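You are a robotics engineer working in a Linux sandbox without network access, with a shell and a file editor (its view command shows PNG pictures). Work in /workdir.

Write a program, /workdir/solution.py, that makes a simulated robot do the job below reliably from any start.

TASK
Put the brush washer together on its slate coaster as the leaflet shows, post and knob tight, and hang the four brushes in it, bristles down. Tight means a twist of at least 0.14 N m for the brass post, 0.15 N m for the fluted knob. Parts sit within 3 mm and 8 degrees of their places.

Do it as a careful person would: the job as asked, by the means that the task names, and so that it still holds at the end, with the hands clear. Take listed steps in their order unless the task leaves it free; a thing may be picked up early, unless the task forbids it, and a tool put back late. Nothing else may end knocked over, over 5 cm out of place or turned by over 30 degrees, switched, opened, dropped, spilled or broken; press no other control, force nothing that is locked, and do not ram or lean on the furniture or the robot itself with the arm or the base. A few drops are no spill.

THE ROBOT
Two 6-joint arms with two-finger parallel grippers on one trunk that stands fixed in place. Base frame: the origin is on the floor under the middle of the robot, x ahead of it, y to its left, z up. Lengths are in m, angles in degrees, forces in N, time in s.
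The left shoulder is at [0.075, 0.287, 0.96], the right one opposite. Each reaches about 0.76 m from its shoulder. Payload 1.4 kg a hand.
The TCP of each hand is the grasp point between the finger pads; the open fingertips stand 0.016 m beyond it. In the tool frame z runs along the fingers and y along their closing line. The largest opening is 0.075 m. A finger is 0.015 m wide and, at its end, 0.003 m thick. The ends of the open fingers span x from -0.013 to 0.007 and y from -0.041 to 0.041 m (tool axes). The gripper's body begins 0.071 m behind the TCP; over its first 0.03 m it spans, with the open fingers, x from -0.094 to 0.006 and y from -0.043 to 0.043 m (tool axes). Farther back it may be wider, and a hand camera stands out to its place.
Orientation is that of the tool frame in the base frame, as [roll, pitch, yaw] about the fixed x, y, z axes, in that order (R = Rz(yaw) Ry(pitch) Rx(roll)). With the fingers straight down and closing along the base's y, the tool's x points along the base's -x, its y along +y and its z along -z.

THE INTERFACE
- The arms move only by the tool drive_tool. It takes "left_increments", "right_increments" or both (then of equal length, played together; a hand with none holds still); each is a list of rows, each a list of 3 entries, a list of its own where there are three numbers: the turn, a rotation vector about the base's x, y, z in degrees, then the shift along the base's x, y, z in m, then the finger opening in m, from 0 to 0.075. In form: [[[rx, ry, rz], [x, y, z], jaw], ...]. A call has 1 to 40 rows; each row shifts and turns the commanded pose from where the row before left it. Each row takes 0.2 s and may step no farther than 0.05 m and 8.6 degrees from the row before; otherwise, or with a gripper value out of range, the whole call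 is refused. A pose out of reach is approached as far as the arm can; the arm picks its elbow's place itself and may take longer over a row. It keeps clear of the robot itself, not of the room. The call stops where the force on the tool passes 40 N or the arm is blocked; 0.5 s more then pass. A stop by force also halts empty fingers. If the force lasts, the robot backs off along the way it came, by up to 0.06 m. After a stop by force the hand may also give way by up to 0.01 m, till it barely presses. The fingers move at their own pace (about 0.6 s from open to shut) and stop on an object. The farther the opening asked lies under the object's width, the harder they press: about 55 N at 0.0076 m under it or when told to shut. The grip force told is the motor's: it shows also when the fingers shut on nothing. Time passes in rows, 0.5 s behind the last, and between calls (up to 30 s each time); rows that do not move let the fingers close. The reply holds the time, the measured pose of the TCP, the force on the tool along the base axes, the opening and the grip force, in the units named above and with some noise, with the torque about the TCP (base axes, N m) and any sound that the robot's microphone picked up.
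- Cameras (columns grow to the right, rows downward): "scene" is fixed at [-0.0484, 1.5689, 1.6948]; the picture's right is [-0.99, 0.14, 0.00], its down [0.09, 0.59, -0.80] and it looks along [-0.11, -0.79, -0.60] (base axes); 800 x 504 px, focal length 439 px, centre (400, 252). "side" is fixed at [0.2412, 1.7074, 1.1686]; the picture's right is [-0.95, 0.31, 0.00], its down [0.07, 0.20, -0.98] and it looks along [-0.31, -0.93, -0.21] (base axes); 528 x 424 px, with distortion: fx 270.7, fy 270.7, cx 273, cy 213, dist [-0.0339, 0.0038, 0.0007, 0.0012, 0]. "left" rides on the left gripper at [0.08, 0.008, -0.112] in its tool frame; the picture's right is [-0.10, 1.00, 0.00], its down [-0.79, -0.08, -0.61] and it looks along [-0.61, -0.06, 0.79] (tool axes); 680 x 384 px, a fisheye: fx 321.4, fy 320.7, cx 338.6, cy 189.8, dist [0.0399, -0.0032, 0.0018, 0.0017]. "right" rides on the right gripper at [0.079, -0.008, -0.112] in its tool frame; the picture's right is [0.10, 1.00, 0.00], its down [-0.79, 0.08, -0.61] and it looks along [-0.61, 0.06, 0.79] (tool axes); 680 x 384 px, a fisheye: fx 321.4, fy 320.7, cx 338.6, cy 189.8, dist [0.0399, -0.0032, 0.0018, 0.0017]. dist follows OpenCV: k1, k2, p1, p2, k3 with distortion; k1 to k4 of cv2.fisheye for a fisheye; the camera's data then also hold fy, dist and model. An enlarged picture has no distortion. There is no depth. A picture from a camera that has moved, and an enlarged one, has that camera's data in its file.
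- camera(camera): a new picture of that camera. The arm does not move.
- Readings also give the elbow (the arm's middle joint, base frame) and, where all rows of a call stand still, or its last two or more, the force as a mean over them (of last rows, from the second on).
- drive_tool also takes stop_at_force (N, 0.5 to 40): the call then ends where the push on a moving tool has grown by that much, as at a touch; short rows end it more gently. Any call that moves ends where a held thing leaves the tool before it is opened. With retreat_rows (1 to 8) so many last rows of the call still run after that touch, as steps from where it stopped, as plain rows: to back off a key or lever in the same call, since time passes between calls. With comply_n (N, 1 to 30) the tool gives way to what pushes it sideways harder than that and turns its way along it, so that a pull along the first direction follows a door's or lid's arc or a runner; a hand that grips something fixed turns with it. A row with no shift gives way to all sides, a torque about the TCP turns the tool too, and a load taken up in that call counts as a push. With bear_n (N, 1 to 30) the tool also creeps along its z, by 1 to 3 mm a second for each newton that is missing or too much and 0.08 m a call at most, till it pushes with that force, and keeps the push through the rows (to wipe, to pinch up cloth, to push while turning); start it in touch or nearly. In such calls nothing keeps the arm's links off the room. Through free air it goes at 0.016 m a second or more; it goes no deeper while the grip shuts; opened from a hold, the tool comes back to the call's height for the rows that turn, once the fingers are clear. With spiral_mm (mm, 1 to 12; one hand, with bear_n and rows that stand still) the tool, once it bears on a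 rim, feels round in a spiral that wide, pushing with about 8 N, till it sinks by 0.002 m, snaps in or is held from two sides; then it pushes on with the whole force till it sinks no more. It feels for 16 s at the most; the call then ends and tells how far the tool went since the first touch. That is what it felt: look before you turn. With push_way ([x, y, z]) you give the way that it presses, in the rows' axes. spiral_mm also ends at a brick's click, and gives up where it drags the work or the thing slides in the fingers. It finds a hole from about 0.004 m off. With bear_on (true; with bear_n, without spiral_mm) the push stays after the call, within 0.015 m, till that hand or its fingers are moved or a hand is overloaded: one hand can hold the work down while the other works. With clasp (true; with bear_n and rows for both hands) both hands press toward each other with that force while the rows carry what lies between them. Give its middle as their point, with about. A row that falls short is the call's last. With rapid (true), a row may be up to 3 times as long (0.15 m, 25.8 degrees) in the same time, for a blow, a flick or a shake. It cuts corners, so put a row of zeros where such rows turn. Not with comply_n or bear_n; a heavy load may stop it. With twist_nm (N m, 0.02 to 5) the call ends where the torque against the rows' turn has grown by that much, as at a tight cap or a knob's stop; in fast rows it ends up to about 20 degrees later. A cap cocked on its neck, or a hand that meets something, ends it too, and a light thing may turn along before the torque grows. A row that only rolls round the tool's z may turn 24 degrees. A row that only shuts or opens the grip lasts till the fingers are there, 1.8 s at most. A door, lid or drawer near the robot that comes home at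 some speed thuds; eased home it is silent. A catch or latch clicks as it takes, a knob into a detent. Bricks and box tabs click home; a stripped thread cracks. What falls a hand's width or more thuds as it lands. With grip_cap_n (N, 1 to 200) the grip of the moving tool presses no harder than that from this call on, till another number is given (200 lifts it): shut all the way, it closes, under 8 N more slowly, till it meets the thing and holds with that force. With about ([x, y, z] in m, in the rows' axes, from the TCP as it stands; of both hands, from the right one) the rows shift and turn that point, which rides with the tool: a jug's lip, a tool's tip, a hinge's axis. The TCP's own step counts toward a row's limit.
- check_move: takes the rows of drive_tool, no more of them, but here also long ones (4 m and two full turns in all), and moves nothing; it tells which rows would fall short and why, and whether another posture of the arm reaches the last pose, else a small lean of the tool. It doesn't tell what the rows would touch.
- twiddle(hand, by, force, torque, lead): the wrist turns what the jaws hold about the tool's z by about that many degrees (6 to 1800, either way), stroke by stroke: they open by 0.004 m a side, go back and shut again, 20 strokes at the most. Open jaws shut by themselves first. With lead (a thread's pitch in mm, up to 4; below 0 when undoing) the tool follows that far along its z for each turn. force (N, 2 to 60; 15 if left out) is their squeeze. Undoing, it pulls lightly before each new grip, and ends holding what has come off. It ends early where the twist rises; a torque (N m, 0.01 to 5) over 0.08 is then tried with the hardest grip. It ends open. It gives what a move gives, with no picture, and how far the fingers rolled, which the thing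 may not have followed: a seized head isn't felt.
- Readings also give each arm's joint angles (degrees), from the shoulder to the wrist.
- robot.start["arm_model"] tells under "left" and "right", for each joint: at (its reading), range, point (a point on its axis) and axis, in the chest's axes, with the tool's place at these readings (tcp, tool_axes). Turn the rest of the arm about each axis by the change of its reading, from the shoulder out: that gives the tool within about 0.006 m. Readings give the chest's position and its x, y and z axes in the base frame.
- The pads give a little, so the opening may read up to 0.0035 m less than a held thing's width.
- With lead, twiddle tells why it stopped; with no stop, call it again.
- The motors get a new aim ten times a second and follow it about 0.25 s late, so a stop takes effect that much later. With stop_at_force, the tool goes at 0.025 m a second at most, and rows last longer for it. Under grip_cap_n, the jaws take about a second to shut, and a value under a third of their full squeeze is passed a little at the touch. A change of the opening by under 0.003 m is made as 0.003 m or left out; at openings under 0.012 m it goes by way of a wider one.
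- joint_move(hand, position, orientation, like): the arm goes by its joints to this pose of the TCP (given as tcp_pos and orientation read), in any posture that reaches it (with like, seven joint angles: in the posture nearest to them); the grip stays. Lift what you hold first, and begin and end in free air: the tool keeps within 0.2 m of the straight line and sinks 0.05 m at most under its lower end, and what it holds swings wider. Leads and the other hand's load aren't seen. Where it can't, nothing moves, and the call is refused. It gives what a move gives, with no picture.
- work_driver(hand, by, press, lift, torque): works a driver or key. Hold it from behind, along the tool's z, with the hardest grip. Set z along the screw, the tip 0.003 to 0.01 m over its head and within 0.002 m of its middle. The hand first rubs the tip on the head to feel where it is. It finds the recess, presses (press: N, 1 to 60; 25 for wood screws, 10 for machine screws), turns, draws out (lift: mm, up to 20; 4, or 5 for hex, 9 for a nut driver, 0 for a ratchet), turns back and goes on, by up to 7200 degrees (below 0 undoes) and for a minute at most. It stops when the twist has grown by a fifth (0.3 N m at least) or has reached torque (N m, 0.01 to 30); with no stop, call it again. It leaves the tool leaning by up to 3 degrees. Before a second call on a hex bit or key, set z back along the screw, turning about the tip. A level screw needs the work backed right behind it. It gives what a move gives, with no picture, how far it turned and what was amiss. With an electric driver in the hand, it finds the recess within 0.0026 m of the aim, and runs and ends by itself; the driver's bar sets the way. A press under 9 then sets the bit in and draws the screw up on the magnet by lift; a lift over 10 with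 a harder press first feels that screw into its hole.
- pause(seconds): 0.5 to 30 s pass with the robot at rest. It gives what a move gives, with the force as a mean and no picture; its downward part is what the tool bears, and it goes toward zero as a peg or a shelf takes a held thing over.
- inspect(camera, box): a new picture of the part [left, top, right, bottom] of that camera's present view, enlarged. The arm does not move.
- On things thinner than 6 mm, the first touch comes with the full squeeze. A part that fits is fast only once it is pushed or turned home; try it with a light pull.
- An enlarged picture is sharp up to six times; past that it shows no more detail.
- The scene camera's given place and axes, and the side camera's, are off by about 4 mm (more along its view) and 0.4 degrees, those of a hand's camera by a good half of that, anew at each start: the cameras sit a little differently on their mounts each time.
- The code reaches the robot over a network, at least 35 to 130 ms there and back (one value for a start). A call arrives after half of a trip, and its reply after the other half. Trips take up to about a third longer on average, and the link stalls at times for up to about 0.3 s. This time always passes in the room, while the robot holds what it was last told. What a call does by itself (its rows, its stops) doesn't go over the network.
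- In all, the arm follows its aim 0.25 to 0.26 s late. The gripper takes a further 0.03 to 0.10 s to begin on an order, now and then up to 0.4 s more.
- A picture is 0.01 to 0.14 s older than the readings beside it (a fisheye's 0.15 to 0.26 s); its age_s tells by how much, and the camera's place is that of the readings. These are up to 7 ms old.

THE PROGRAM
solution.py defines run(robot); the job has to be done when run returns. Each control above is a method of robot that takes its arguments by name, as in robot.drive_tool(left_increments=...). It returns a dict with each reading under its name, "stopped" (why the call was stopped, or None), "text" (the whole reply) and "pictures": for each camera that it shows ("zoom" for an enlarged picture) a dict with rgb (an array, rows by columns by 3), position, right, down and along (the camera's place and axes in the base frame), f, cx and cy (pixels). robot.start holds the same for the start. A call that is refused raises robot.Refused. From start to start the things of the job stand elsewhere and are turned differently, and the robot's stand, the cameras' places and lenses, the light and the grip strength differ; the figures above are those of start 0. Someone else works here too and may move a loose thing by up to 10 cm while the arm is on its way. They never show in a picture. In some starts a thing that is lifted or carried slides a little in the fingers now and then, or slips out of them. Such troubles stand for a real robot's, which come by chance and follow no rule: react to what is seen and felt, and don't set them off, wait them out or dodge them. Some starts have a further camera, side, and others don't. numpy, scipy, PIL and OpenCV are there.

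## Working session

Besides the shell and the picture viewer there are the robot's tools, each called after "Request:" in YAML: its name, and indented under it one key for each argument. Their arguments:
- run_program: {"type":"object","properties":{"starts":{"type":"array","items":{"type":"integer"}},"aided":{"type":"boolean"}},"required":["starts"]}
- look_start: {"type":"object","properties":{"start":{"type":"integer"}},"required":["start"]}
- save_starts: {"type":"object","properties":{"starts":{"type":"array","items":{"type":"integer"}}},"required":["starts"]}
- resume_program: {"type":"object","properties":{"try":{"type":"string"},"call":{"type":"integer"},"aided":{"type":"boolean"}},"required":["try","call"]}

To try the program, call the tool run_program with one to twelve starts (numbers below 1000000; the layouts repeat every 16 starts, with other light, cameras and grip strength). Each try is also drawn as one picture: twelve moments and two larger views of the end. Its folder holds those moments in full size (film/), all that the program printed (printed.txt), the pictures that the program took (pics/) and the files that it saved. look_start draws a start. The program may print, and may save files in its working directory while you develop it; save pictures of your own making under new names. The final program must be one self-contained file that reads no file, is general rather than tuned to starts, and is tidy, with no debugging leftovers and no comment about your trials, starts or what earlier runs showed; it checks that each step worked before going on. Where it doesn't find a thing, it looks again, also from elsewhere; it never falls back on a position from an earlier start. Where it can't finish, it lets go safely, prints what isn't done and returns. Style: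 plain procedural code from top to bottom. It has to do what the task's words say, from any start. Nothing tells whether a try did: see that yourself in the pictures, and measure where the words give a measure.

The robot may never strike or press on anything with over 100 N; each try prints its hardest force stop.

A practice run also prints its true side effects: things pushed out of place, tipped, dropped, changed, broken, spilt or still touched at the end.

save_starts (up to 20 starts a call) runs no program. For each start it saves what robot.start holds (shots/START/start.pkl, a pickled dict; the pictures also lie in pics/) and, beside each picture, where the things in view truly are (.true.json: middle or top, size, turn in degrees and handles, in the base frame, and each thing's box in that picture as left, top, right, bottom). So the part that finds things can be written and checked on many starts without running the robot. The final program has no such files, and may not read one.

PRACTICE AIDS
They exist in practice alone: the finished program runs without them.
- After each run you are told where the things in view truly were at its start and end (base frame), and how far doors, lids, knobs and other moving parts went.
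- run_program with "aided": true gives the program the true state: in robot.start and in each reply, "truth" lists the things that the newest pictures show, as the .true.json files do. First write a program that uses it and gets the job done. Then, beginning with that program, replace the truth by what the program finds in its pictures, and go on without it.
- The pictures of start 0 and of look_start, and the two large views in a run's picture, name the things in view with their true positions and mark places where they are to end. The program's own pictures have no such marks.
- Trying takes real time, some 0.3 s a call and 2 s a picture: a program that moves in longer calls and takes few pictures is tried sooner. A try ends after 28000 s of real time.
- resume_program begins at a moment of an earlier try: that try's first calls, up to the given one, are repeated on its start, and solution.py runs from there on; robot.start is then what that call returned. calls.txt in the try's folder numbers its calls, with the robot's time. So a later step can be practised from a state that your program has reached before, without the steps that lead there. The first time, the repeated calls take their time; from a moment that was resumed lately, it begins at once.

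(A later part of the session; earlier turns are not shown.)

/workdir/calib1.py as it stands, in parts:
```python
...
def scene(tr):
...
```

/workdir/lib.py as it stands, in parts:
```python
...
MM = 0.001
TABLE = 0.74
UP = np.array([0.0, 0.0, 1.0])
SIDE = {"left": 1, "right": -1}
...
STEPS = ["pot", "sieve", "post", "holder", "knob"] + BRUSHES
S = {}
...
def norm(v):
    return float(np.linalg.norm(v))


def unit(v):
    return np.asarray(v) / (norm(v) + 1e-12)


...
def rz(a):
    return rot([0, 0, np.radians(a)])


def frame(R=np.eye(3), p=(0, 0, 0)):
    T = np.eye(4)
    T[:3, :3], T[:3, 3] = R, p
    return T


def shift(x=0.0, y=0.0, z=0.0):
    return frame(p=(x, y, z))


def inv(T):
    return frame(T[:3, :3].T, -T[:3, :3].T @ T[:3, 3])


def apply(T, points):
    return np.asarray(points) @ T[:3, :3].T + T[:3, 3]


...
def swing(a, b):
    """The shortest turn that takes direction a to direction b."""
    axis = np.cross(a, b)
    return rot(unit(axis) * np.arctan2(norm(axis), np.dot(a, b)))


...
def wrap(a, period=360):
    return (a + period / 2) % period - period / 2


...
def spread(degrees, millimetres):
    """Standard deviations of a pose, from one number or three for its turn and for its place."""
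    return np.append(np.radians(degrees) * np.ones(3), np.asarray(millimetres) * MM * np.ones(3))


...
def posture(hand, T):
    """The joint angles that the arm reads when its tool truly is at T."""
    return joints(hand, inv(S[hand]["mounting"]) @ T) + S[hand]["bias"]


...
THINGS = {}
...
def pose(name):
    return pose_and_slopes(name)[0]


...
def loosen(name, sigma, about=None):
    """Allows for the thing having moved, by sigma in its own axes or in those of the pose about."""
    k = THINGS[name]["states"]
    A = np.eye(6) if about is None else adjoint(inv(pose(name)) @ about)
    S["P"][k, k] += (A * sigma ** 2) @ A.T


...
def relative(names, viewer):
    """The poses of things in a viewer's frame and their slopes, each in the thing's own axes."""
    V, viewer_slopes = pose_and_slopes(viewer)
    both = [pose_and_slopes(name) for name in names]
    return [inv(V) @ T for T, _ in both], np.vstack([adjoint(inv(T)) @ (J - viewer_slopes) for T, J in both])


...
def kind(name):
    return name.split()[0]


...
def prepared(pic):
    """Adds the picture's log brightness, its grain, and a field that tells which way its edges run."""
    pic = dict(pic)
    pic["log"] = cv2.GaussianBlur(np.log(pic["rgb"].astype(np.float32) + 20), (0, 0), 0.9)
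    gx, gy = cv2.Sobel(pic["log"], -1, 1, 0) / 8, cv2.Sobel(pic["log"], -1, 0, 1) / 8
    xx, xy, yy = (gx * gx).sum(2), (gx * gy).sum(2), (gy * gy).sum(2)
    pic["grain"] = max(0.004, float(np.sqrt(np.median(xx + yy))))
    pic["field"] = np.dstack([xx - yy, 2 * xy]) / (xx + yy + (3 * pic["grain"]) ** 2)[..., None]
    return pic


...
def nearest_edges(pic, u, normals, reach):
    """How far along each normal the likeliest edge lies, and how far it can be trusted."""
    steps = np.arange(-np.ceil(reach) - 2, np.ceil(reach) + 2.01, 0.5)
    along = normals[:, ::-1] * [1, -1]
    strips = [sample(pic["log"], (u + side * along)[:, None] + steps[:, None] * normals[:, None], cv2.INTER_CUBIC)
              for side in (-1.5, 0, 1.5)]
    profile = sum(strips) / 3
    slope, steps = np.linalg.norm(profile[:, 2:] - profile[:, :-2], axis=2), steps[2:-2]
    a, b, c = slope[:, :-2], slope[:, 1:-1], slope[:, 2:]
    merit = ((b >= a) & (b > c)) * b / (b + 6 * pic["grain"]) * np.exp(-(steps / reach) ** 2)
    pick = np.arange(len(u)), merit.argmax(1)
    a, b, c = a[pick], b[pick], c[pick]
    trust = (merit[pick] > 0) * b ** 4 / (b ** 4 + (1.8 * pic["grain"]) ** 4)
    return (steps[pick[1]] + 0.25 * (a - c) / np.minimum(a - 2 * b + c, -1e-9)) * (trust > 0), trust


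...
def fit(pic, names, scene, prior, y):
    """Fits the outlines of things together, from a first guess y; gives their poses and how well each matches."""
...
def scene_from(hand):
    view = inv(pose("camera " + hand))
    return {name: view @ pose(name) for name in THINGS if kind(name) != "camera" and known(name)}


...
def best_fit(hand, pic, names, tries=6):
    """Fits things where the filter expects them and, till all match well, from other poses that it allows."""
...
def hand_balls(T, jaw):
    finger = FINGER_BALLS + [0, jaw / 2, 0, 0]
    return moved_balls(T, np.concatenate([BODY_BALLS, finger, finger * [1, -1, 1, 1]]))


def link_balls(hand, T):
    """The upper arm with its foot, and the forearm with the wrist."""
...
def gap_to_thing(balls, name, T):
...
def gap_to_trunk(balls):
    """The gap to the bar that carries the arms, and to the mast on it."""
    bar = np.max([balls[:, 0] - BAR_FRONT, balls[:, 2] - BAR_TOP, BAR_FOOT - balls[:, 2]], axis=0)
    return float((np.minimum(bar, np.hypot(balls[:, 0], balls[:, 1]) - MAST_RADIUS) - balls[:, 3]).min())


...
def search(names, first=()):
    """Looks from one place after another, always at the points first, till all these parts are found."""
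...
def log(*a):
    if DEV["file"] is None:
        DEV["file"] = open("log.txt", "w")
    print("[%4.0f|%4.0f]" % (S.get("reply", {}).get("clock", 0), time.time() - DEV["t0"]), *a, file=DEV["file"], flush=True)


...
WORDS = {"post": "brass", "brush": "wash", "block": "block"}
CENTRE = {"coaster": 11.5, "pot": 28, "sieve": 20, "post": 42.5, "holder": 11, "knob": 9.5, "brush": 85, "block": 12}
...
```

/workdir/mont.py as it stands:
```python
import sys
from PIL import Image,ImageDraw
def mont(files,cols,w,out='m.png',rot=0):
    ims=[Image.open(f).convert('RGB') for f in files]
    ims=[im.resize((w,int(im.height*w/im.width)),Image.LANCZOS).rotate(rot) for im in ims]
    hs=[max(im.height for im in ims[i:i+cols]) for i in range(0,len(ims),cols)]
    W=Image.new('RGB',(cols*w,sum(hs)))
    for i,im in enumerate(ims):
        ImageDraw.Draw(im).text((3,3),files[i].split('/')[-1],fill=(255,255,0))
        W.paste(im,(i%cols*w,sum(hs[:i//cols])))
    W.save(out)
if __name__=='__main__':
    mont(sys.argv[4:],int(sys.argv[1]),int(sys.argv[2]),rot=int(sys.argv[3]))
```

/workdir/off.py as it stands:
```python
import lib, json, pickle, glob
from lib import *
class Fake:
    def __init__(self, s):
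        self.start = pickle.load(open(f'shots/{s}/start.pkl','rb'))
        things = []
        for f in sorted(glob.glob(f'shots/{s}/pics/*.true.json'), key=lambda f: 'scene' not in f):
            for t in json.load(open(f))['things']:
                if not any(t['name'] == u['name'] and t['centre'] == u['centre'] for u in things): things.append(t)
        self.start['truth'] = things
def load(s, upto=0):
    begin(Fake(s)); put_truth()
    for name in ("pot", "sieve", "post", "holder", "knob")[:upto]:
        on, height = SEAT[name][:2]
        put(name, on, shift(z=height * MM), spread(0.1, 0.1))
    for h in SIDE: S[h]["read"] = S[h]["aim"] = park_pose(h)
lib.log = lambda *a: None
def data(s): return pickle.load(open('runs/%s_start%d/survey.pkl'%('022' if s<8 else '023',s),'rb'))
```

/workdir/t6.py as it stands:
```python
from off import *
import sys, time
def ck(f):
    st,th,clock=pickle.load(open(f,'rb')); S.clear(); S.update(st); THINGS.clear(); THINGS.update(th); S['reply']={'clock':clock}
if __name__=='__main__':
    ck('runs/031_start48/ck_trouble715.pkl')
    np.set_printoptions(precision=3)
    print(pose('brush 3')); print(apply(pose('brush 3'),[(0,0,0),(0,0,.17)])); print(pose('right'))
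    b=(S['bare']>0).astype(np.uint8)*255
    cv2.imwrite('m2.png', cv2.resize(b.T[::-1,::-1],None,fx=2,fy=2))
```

```bash
cd /workdir && grep -A22 "\[ 846|2013\]" runs/033_start72/log.txt | cut -c1-200;  python3 mont.py 4 380 0 runs/033_start72/fit17[2-9].jpg; grep -B12 -A2 leant runs/032_start56/log.txt | grep -v "fit\|truth" | cut -c1-150
```

```text
[ 846|2013] gripped brush 2 0.0096 [ 0.27 -0.04 -0.14  0.42 -0.7   0.54]
[ 848|2020]   fit171 left x1.8 sur 6 brush 2 0.91/179 d8.1mm 1.8deg
[ 848|2020]          truth: brush 2 [ 6. -2. -4.] z775 tilt 90/91 yaw 122.0
[ 854|2034]    trim left [ 0. -0.  0.] [ 0.22 -0.01 -0.2   0.09  0.1  -0.3 ]
[ 854|2037]   fit172 left x1.9 sur 5 brush 2 0.99/174 d1.4mm 1.1deg
[ 854|2037]          truth: brush 2 [ 8. -4. -2.] z882 tilt 1/1 yaw 78.0
[ 854|2037] views 3.2 3.7 apart 30 [ 0.35 -0.05  0.91] [ 0.41 -0.07  0.91]
[ 860|2047]    trim right [ 0.  0. -0.] [ 0.2   0.15 -0.24  0.06  0.25  0.22]
[ 860|2053]   case030 ['brush 2', 'holder', 'pot'] ['0.64/0.75/0.49 s16', '0.64/0.76/0.49 s18', '0.37/0.76/0.51 s5', '0.40/0.77/0.66 s15', '0.41/0.76/0.66 s8', '0.39/0.33/0.00 s12']
[ 860|2053]   fit173 right x2.2 sur 16 brush 2 0.64/264 d6.4mm 1.7deg | holder 0.75/427 d0.9mm 0.2deg | pot 0.49/44 d0.8mm 0.2deg
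[ 860|2054]   case031 ['brush 2', 'holder', 'pot'] ['0.77/0.76/0.66 s9', '0.75/0.75/0.49 s8', '0.75/0.77/0.51 s8', '0.77/0.39/0.00 s9', '0.77/0.76/0.70 s10', '0.76/0.76/0.51 s9']
[ 860|2054]   fit174 right x2.2 sur 10 brush 2 0.77/258 d10.5mm 1.9deg | holder 0.76/427 d0.9mm 0.2deg | pot 0.70/43 d0.8mm 0.2deg
[ 860|2054]          truth: brush 2 [6. 3. 1.] z881 tilt 1/1 yaw 78.0 | holder [ 6. -2.  0.] z852 tilt 0/0 yaw 39.0 | pot [ 7. -2.  0.] z756 tilt 0/0 yaw 1.0
[ 864|2059]    step 91.0 [-0.3  -0.64 94.37] 0.3 lag [ 0.73 -1.65 -2.26] [-0.8, 0.8, 0.9]
[ 866|2064]    trim right [-0.26  0.8   0.63] [ 0.21 -0.55 -0.16  0.75  0.81 -0.09]
[ 866|2069]   case032 ['brush 2', 'holder', 'pot'] ['0.72/0.74/0.60 s14', '0.75/0.74/0.77 s15']
[ 866|2069]   fit175 right x2.2 sur 15 brush 2 0.75/256 d5.0mm 0.4deg | holder 0.74/418 d1.6mm 0.0deg | pot 0.77/43 d0.9mm 0.0deg
[ 866|2069]          truth: brush 2 [9. 3. 1.] z880 tilt 1/0 yaw 78.0 | holder [ 6. -2.  0.] z852 tilt 0/0 yaw 39.0 | pot [ 6. -2.  0.] z756 tilt 0/0 yaw 1.0
[ 868|2071]    step 91.0 [ 1.19  0.19 91.43] 0.4 lag [ 0.45 -0.94 -2.8 ] [0.1, 1.0, 1.7]
[ 868|2074]   fit176 right x2.2 sur 2 brush 2 0.77/264 d1.0mm 0.1deg | holder 0.74/423 d0.5mm 0.0deg
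[ 868|2074]          truth: brush 2 [9. 3. 1.] z876 tilt 1/1 yaw 78.0 | holder [ 6. -2.  0.] z852 tilt 0/0 yaw 39.0
[ 869|2076]    step 88.0 [-0.71 -1.25 85.69] 0.3 lag [ 0.9  -0.69 -0.77] [-0.2, 2.1, 2.3]
[ 870|2078]    step 84.0 [-0.24 -0.49 85.64] 0.4 lag [ 1.73 -0.98 -2.46] [-0.4, -0.3, 0.6]
[ 340| 928]    trim left [-1.38  0.08  0.85] [-0.08  1.62 -2.    1.52  0.08 -0.24]
[ 340| 933]   case029 ['post'] ['0.44 s3', '0.52 s9', '0.51 s9', '0.34 s10', '0.53 s2', '0.41 s12']
[ 340| 934] TROUBLE post the post can't be taken as planned
[ 340| 934] CHECKPOINT trouble339 clock 339.8
[ 346| 943] plan post (np.float64(8.058162148237795), 'left', 65, np.float64(-0.24573593635063254)) (np.float64(13.371769802857063), 'left', 80, np.fl
[ 350| 948]    trim left [ 0.09 -0.75 -0.  ] [-0.45  0.38 -0.24  0.12  0.3  -0.53]
[ 350| 951] LEAFLET gap -4 mm left [0.47 0.39 0.77]
[ 352| 953]   TEXT the left forearm leant on something, up to 13 N
[ 354| 958]   TEXT the left forearm leant on something, up to 5 N
[ 355| 960]   TEXT the left forearm leant on something, up to 5 N
[ 356| 962] gripped post 0.0169 [-0.1  -0.31 -0.06  0.33  0.22  1.1 ]
[ 357| 968]   case030 ['post'] ['0.52 s4', '0.42 s6', '0.43 s5', '0.48 s12', '0.46 s6', '0.39 s6']
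```

View /workdir/m.png

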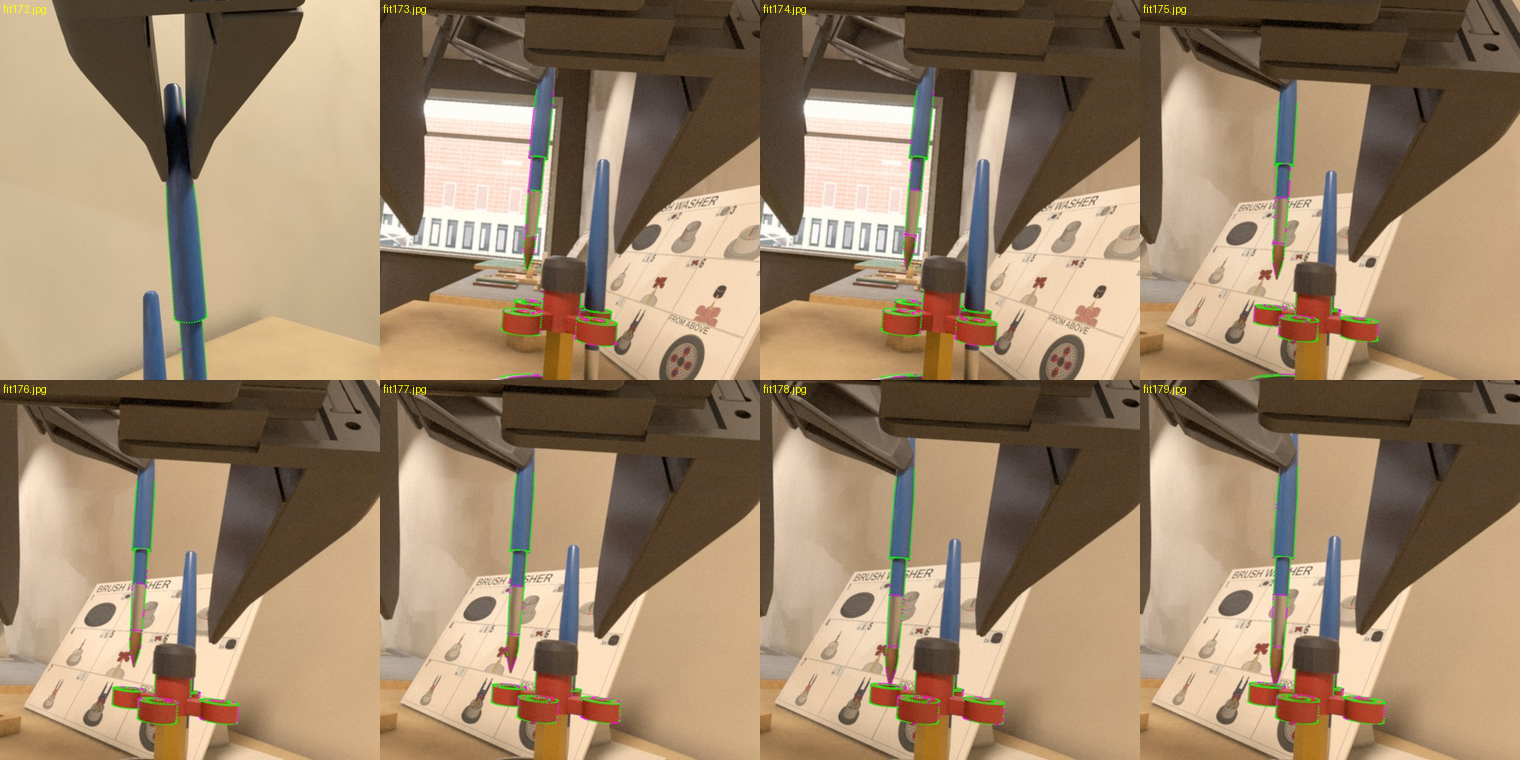

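```bash
cd /workdir && python3 - <<'E'
import glob,re,collections
import numpy as np
rows=[]
for f in sorted(glob.glob('runs/03[1-3]_start*/log.txt')+glob.glob('runs/029_start*/log.txt')):
    views=None; seq=[]
    for l in open(f):
        m=re.search(r'views .* apart (\d+) \[(.*?)\] \[(.*?)\]',l)
        if m: views=int(m[1]); seq=[]; eye=np.array(m[3].split(),float)
        m=re.search(r'fit\d+ (\w+) ',l)
        if m: hand=m[1]
        m=re.search(r'truth: brush \d \[(.*?)\].*holder \[(.*?)\]',l)
        if m and views: seq.append(np.array(m[1].split(),float)-np.array(m[2].split(),float))
        if 'lowered 71.5' in l and views and len(seq)>2:
            rows.append((views,hand,np.hypot(*seq[0][:2]),np.hypot(*seq[-2][:2]),f[5:16])); views=None
for lo,hi in ((0,35),(35,50),(50,70),(70,180)):
    r=[x for x in rows if lo<=x[0]<hi]
    print(lo,hi,len(r),'first',np.round(np.percentile([x[2] for x in r],[50,90,100]),1),'last',np.round(np.percentile([x[3] for x in r],[50,90,100]),1))
print([(x[0],x[1],round(x[2],1),round(x[3],1),x[4]) for x in rows if x[3]>2.5])
print(collections.Counter(x[1] for x in rows))
E
```

```text
0 35 30 first [2. 4. 5.] last [2.5 5.  7.2]
35 50 30 first [2.  3.7 5.4] last [1.8 3.7 4.5]
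50 70 43 first [2.2 3.9 5.4] last [2.2 3.6 6.1]
70 180 19 first [2.  3.2 3.6] last [2.2 3.7 4.5]
[(45, 'left', np.float64(2.8), np.float64(3.0), '029_start28'), (30, 'left', np.float64(4.0), np.float64(3.6), '029_start28'), (30, 'left', np.float64(2.8), np.float64(3.2), '029_start28'), (15, 'left', np.float64(2.0), np.float64(2.8), '029_start29'), (60, 'left', np.float64(3.6), np.float64(3.2), '029_start32'), (30, 'left', np.float64(3.2), np.float64(3.6), '029_start32'), (60, 'left', np.float64(1.4), np.float64(3.2), '029_start33'), (90, 'left', np.float64(1.4), np.float64(3.6), '029_start33'), (45, 'left', np.float64(2.0), np.float64(3.6), '029_start34'), (60, 'left', np.float64(1.4), np.float64(2.8), '029_start34'), (30, 'left', np.float64(3.0), np.float64(4.1), '029_start35'), (30, 'left', np.float64(4.5), np.float64(5.1), '029_start37'), (30, 'left', np.float64(1.4), np.float64(3.6), '029_start37'), (30, 'left', np.float64(3.6), np.float64(5.0), '029_start38'), (60, 'left', np.float64(1.0), np.float64(3.2), '029_start38'), (60, 'left', np.float64(4.5), np.float64(6.1), '029_start38'), (15, 'left', np.float64(2.0), np.float64(2.8), '029_start40'), (45, 'left', np.float64(0.0), np.float64(2.8), '031_start41'), (45, 'left', np.float64(3.6), np.float64(3.0), '031_start41'), (45, 'left', np.float64(2.8), np.float64(4.5), '031_start41'), (45, 'left', np.float64(3.0), np.float64(3.6), '031_start42'), (60, 'left', np.float64(2.2), np.float64(2.8), '031_start42'), (60, 'left', np.float64(3.2), np.float64(4.0), '031_start42'), (60, 'left', np.float64(4.1), np.float64(3.6), '031_start43'), (30, 'left', np.float64(0.0), np.float64(3.2), '031_start43'), (90, 'left', np.float64(2.2), np.float64(4.1), '031_start43'), (45, 'left', np.float64(4.1), np.float64(2.8), '031_start44'), (30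, 'left', np.float64(3.2), np.float64(5.1), '031_start44'), (75, 'left', np.float64(2.0), np.float64(4.5), '031_start44'), (45, 'left', np.float64(2.2), np.float64(3.2), '031_start45'), (60, 'left', np.float64(4.0), np.float64(4.2), '031_start46'), (75, 'left', np.float64(1.0), np.float64(2.8), '031_start46'), (60, 'left', np.float64(1.0), np.float64(2.8), '031_start47'), (15, 'left', np.float64(4.1), np.float64(4.5), '031_start47'), (45, 'left', np.float64(4.1), np.float64(4.2), '031_start47'), (60, 'left', np.float64(2.2), np.float64(3.2), '031_start49'), (90, 'left', np.float64(1.0), np.float64(3.0), '031_start49'), (75, 'left', np.float64(2.2), np.float64(3.6), '031_start51'), (75, 'left', np.float64(2.0), np.float64(3.2), '031_start52'), (30, 'left', np.float64(3.0), np.float64(4.1), '032_start54'), (60, 'left', np.float64(2.2), np.float64(3.0), '033_start72'), (30, 'right', np.float64(5.0), np.float64(7.2), '033_start72'), (15, 'left', np.float64(2.2), np.float64(3.2), '033_start73'), (60, 'left', np.float64(1.0), np.float64(4.2), '033_start74'), (60, 'left', np.float64(3.6), np.float64(3.6), '033_start74'), (60, 'left', np.float64(1.4), np.float64(3.2), '033_start78'), (60, 'left', np.float64(1.4), np.float64(3.0), '033_start78'), (45, 'left', np.float64(3.6), np.float64(4.1), '033_start79'), (45, 'left', np.float64(2.0), np.float64(2.8), '033_start80')]
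Counter({'left': 116, 'right': 6})
```

```bash
cd /workdir && cat > t12.py <<'E'
from t6 import *
from PIL import Image
lib.dump_case=lambda *a:None
ims=[]
for c in (31,32):
    st,th,hand,pic,names,tr=pickle.load(open('runs/033_start72/case%03d.pkl'%c,'rb')); S.clear(); S.update(st); THINGS.clear(); THINGS.update(th); S['reply']={'clock':0}
    pic=prepared(pic); n=names[0]
    r=best_fit(hand,pic,names); scene=scene_from(hand)
    for nm,Z in zip(names,r['poses']): scene[nm]=Z
    C=pose('camera '+hand)
    G=relative([n],'holder')[1]; print('prior rel sd', np.sqrt(np.diag(G@S['P']@G.T))*([57.3]*3+[1000]*3))
    Z=scene[n]; sight=unit(apply(Z,[0,0,.06])); print('dist',norm(apply(Z,[0,0,.06])), (C[:3,:3]@sight))
    for d in (-12,-8,-4,0,4,8):
        Y=shift(*(sight*d*MM))@Z
        sg=spread(1,1)**2; P=np.diag(sg); s=Y[:3,:3].T@sight; Q=np.eye(6); Q[3:,3:]-=0.999*np.outer(s,s); P=Q@P@Q.T
        f=fit(pic,[n],dict(scene,**{n:Y}),P,np.zeros(6)); print(d,round(f['match'][n],2),end=' | ')
    print()
    img=((pic['rgb']/255.)**0.7*255).astype(np.uint8); K=3; big=cv2.resize(img,None,fx=K,fy=K,interpolation=cv2.INTER_CUBIC)
    u,good=r['dev'][n]
    for p,g in zip(u,good): cv2.circle(big,tuple(((p+.5)*K).astype(int)),1,(0,255,0) if g>.4 else (255,0,255),-1)
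    lo=(u.min(0)*K).astype(int)-40; hi=(u.max(0)*K).astype(int)+40; m=(lo[0]+hi[0])//2
    crop=big[max(lo[1],0):hi[1],m-100:m+100][::-1,::-1]; ims.append(np.rot90(cv2.resize(crop,(200,1400))))
Image.fromarray(np.vstack(ims)).save('m.png')
E
python3 t12.py
```

```text
prior rel sd [ 0.45  6.08  0.7  15.58  2.37  4.6 ]
dist 0.27316522160769546 [-0.01  0.99  0.16]
-12 0.55 | -8 0.61 | -4 0.66 | 0 0.8 | 4 0.8 | 8 0.81 | 
prior rel sd [0.4  0.48 0.69 1.54 1.84 1.29]
dist 0.2649110320208565 [0.5  0.85 0.17]
-12 0.52 | -8 0.62 | -4 0.7 | 0 0.75 | 4 0.75 | 8 0.76 | 
```

View /workdir/m.png

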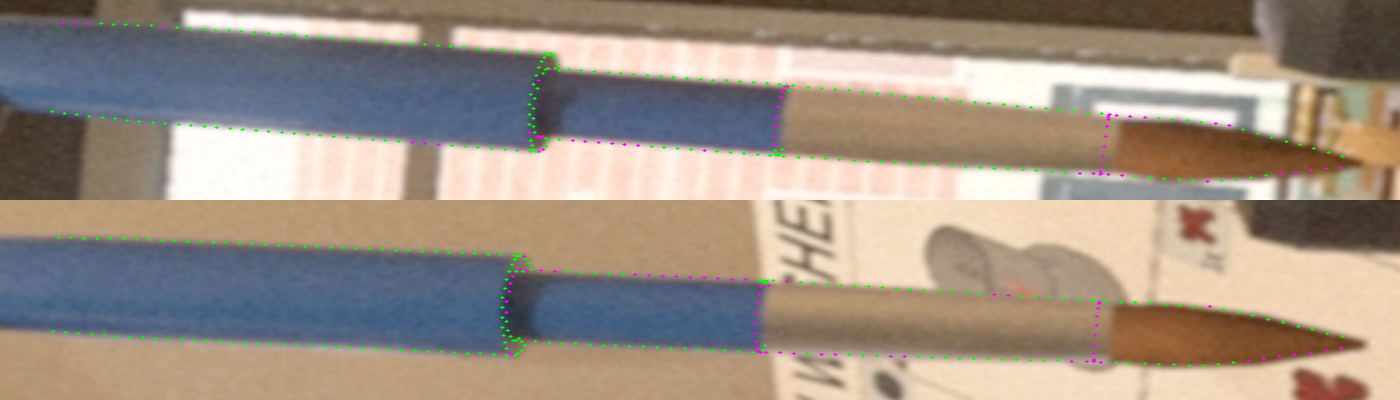

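```bash
cd /workdir && nproc; cat > t14.py <<'E'
from t6 import *
import inspect, multiprocessing as mp
lib.dump_case=lambda *a:None
cv2.setNumThreads(1)
src=inspect.getsource(lib.nearest_edges)
def use(g):
    s=src if g==0 else src.replace('pic["log"]','pic["lin"]').replace('profile = sum(strips) / 3','profile = sum(strips) / sum(strips).mean(1, keepdims=True) / %f'%g)
    exec(s,lib.__dict__)
def one(f):
    st,th,hand,pic,names,tr=pickle.load(open(f,'rb'))
    if not tr or len(names)<2 or names[0] not in STEPS or th[names[0]]['on'] not in SIDE: return
    out=[]
    for g in (0,1,2.2):
        S.clear(); S.update(copy.deepcopy(st)); THINGS.clear(); THINGS.update(copy.deepcopy(th)); S['reply']={'clock':0}
        p=prepared(pic); p['lin']=cv2.GaussianBlur((pic['rgb'].astype(np.float32)+20)**g,(0,0),0.9); use(g)
        n=names[0]; sight=unit(apply(pose(n),[0,0,.03])-pose('camera '+hand)[:3,3])
        loosen(n,spread(0,[0,0,5]),frame(swing(UP,sight),pose(n)[:3,3]))
        r=best_fit(hand,p,names,2); C=pose('camera '+hand); e=[]
        for m,Z in list(zip(names,r['poses']))[:2]:
            c=apply(C@Z,[0,0,lib.CENTRE[kind(m)]*MM]); ts=[t for t in tr if lib.WORDS.get(kind(m),kind(m)) in t['name']]
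            if not ts: return
            e.append(c-min(ts,key=lambda t:norm(c-t['centre']))['centre'])
        out.append(((e[0]-e[1])@sight/MM, r['match'][n], r['match'][names[1]]))
    return kind(names[0]),f,out
if __name__=='__main__':
    fs=sorted(glob.glob('runs/03[1-3]_start*/case*.pkl')); print(len(fs))
    with mp.Pool(8) as P: R=[r for r in P.map(one,fs,4) if r]
    pickle.dump(R,open('tmp/R.pkl','wb'))
    for k in sorted({r[0] for r in R}):
        A=np.array([r[2] for r in R if r[0]==k and min(r[2][0][1:])>0.55])
        if len(A): print(k,len(A),'mean',A[:,:,0].mean(0),'sd',A[:,:,0].std(0),'match',A[:,:,1].mean(0),A[:,:,2].mean(0))
E
OMP_NUM_THREADS=1 OPENBLAS_NUM_THREADS=1 timeout 550 python3 t14.py
```

```text
2
777
brush 27 mean [4.66 1.67 0.8 ] sd [3.01 1.43 1.34] match [0.84 0.87 0.88] [0.8  0.84 0.85]
holder 1 mean [1.11 1.21 1.25] sd [0. 0. 0.] match [0.58 0.6  0.59] [0.88 0.88 0.89]
pot 4 mean [-0.54 -0.47 -0.43] sd [0.4  0.39 0.38] match [0.84 0.88 0.89] [0.69 0.69 0.7 ]
sieve 5 mean [-0.31 -0.17 -0.16] sd [0.52 0.63 0.53] match [0.84 0.9  0.89] [0.92 0.93 0.93]
```

```bash
cd /workdir && cat > t15.py <<'E'
from t14 import *
def two(f):
    st,th,hand,pic,names,tr=pickle.load(open(f,'rb'))
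    out=[]
    for g in (0,1,2):
        S.clear(); S.update(copy.deepcopy(st)); THINGS.clear(); THINGS.update(copy.deepcopy(th)); S['reply']={'clock':0}
        p=prepared(pic); p['lin']=cv2.GaussianBlur((pic['rgb'].astype(np.float32)+20)**g,(0,0),0.9); use(g)
        r=best_fit(hand,p,names,1); out.append([r['match'][n] for n in names])
    return [(kind(n),f,[o[i] for o in out]) for i,n in enumerate(names)]
if __name__=='__main__':
    fs=sorted(glob.glob('runs/029_start*/case*.pkl')+glob.glob('runs/031_start*/case*.pkl')); fs=fs[::len(fs)//110+1]; print(len(fs))
    with mp.Pool(2) as P: R=sum(P.map(two,fs,4),[])
    for k in sorted({r[0] for r in R}):
        A=np.array([r[2] for r in R if r[0]==k]); good=A.max(1)>0.55
        print(k,good.sum(),A[good].mean(0),'worst change',(A[good]-A[good][:,:1]).min(0) if good.any() else '', '| bad',(~good).sum(),A[~good].mean(0) if (~good).any() else '')
E
OMP_NUM_THREADS=1 OPENBLAS_NUM_THREADS=1 timeout 570 python3 t15.py; cat t2.py | head -30
```

```text
86
brush 16 [0.7  0.74 0.75] worst change [ 0.   -0.12 -0.11] | bad 39 [0.43 0.44 0.43]
coaster 7 [0.79 0.78 0.77] worst change [ 0.   -0.02 -0.05] | bad 1 [0.31 0.3  0.3 ]
holder 11 [0.74 0.82 0.85] worst change [ 0.  0. -0.] | bad 2 [0.42 0.41 0.42]
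knob 2 [0.81 0.85 0.83] worst change [ 0.   -0.01 -0.02] | bad 12 [0.39 0.39 0.38]
post 8 [0.69 0.67 0.66] worst change [ 0.   -0.06 -0.14] | bad 2 [0.44 0.44 0.43]
pot 15 [0.86 0.88 0.84] worst change [ 0.   -0.01 -0.52] | bad 1 [0.16 0.16 0.16]
sieve 1 [0.96 0.95 0.94] worst change [ 0.   -0.01 -0.02] | bad 0 
import re,glob,collections,numpy as np
st=collections.defaultdict(list)
for f in glob.glob('runs/02[79]*/log.txt'):
    L=open(f).read().splitlines()
    for a,b in zip(L,L[1:]):
        m=re.search(r'fit(\d+) \w+ x([0-9.]+) sur (\d+) (.*)',a)
        if m and float(m[2])>1.05 and 'truth:' in b:
            parts=m[4].split(' | ')
            for i,p in enumerate(parts):
                q=re.match(r'([a-z]+)( \w+)? ([0-9.]+)/',p)
                st[(q[1],'alone' if len(parts)==1 else 'first' if i==0 else 'mark')].append((float(q[3]),f[5:16],m[1]))
for k,v in sorted(st.items()):
    v.sort(); x=np.array([a[0] for a in v])
    print(k,len(v),np.percentile(x,[1,5,50]).round(2),' '.join('%.2f:%s:%s'%(a,b[2:].replace('_start','_'),c) for a,b,c in v[:5]))
```

```bash
cd /workdir && ls runs/033_start72/ck_tr*; cat > t12.py <<'E'
from t6 import *
ck(sorted(glob.glob('runs/033_start72/ck_trouble9[45]*.pkl'))[0])
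T=pose('left')@shift(z=0.03); T[2,3]-=0.02
print(T.round(2), posture('left',T), pose('right')[:3,3])
t={'yaw':-78,'centre':[0.628,0.416,0.873]}
d = rz(wrap(t["yaw"] + 90, 180))[:, 0]; up = d * 0.5 + UP * 0.866
B = frame(np.stack([up, np.cross(np.cross(up, rz(90) @ d), up), np.cross(up, rz(90) @ d)], 1), np.array(t["centre"]) * [1, 1, 0] - 0.0965 * d + TABLE * UP + 0.15 * up)
for nm,balls in (('hand',hand_balls(T,0.02)),('fore',link_balls('left',T)[1]),('upper',link_balls('left',T)[0])):
    q = np.maximum(abs(apply(inv(B), balls[:, :3])) - [0.15, 0.21, 0.002], 0)
    print(nm,'leaflet',(np.linalg.norm(q, axis=1) - balls[:, 3]).min().round(3), {n:round(gap_to_thing(balls,n,pose(n)),3) for n in ('brush 1','knob','pot','block')}, (balls[:,2]-balls[:,3]).min()-TABLE, gap_to_trunk(balls))
print(pose('brush 1')[:3,3],pose('brush 2')[:3,3], pose('brush 2')[:3,2])
E
python3 t12.py; tail -12 runs/033_start72/calls.txt | cut -c1-150; python3 mont.py 2 700 0 runs/033_start72/film/11*.png $(ls runs/033_start72/fit*.jpg | tail -1)
```

```text
runs/033_start72/ck_trouble147.pkl
runs/033_start72/ck_trouble377.pkl
runs/033_start72/ck_trouble684.pkl
runs/033_start72/ck_trouble776.pkl
runs/033_start72/ck_trouble950.pkl
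runs/033_start72/ck_trouble953.pkl
runs/033_start72/ck_trouble955.pkl
runs/033_start72/ck_trouble957.pkl
runs/033_start72/ck_trouble960.pkl
runs/033_start72/ck_trouble962.pkl
runs/033_start72/ck_trouble964.pkl
runs/033_start72/ck_trouble967.pkl
runs/033_start72/ck_trouble969.pkl
[[-0.76 -0.52 -0.39  0.45]
 [-0.43  0.85 -0.29  0.2 ]
 [ 0.48 -0.05 -0.87  0.75]
 [ 0.    0.    0.    1.  ]] [ 4.32 70.69 57.02 72.03 71.49 28.94] [ 0.35 -0.05  0.91]
hand leaflet 0.01 {'brush 1': 0.123, 'knob': 0.133, 'pot': 0.111, 'block': 0.15} -0.006908802412063486 0.24699705896346982
fore leaflet -0.026 {'brush 1': 0.1, 'knob': 0.1, 'pot': 0.1, 'block': 0.1} 0.07257444043384298 0.13141653858413826
upper leaflet 0.277 {'brush 1': 0.1, 'knob': 0.1, 'pot': 0.1, 'block': 0.1} 0.11799999999999988 -0.034000000000000107
[0.46 0.05 0.79] [0.32 0.13 0.75] [0.86 0.51 0.02]
637 959.2 s drive_tool
638 960.2 s drive_tool
639 961.5 s drive_tool
640 962.6 s drive_tool
641 963.8 s drive_tool
642 964.9 s drive_tool
643 966.1 s drive_tool
644 967.2 s drive_tool
645 968.4 s drive_tool
646 969.5 s drive_tool
647 973.2 s drive_tool
648 977.7 s drive_tool
```

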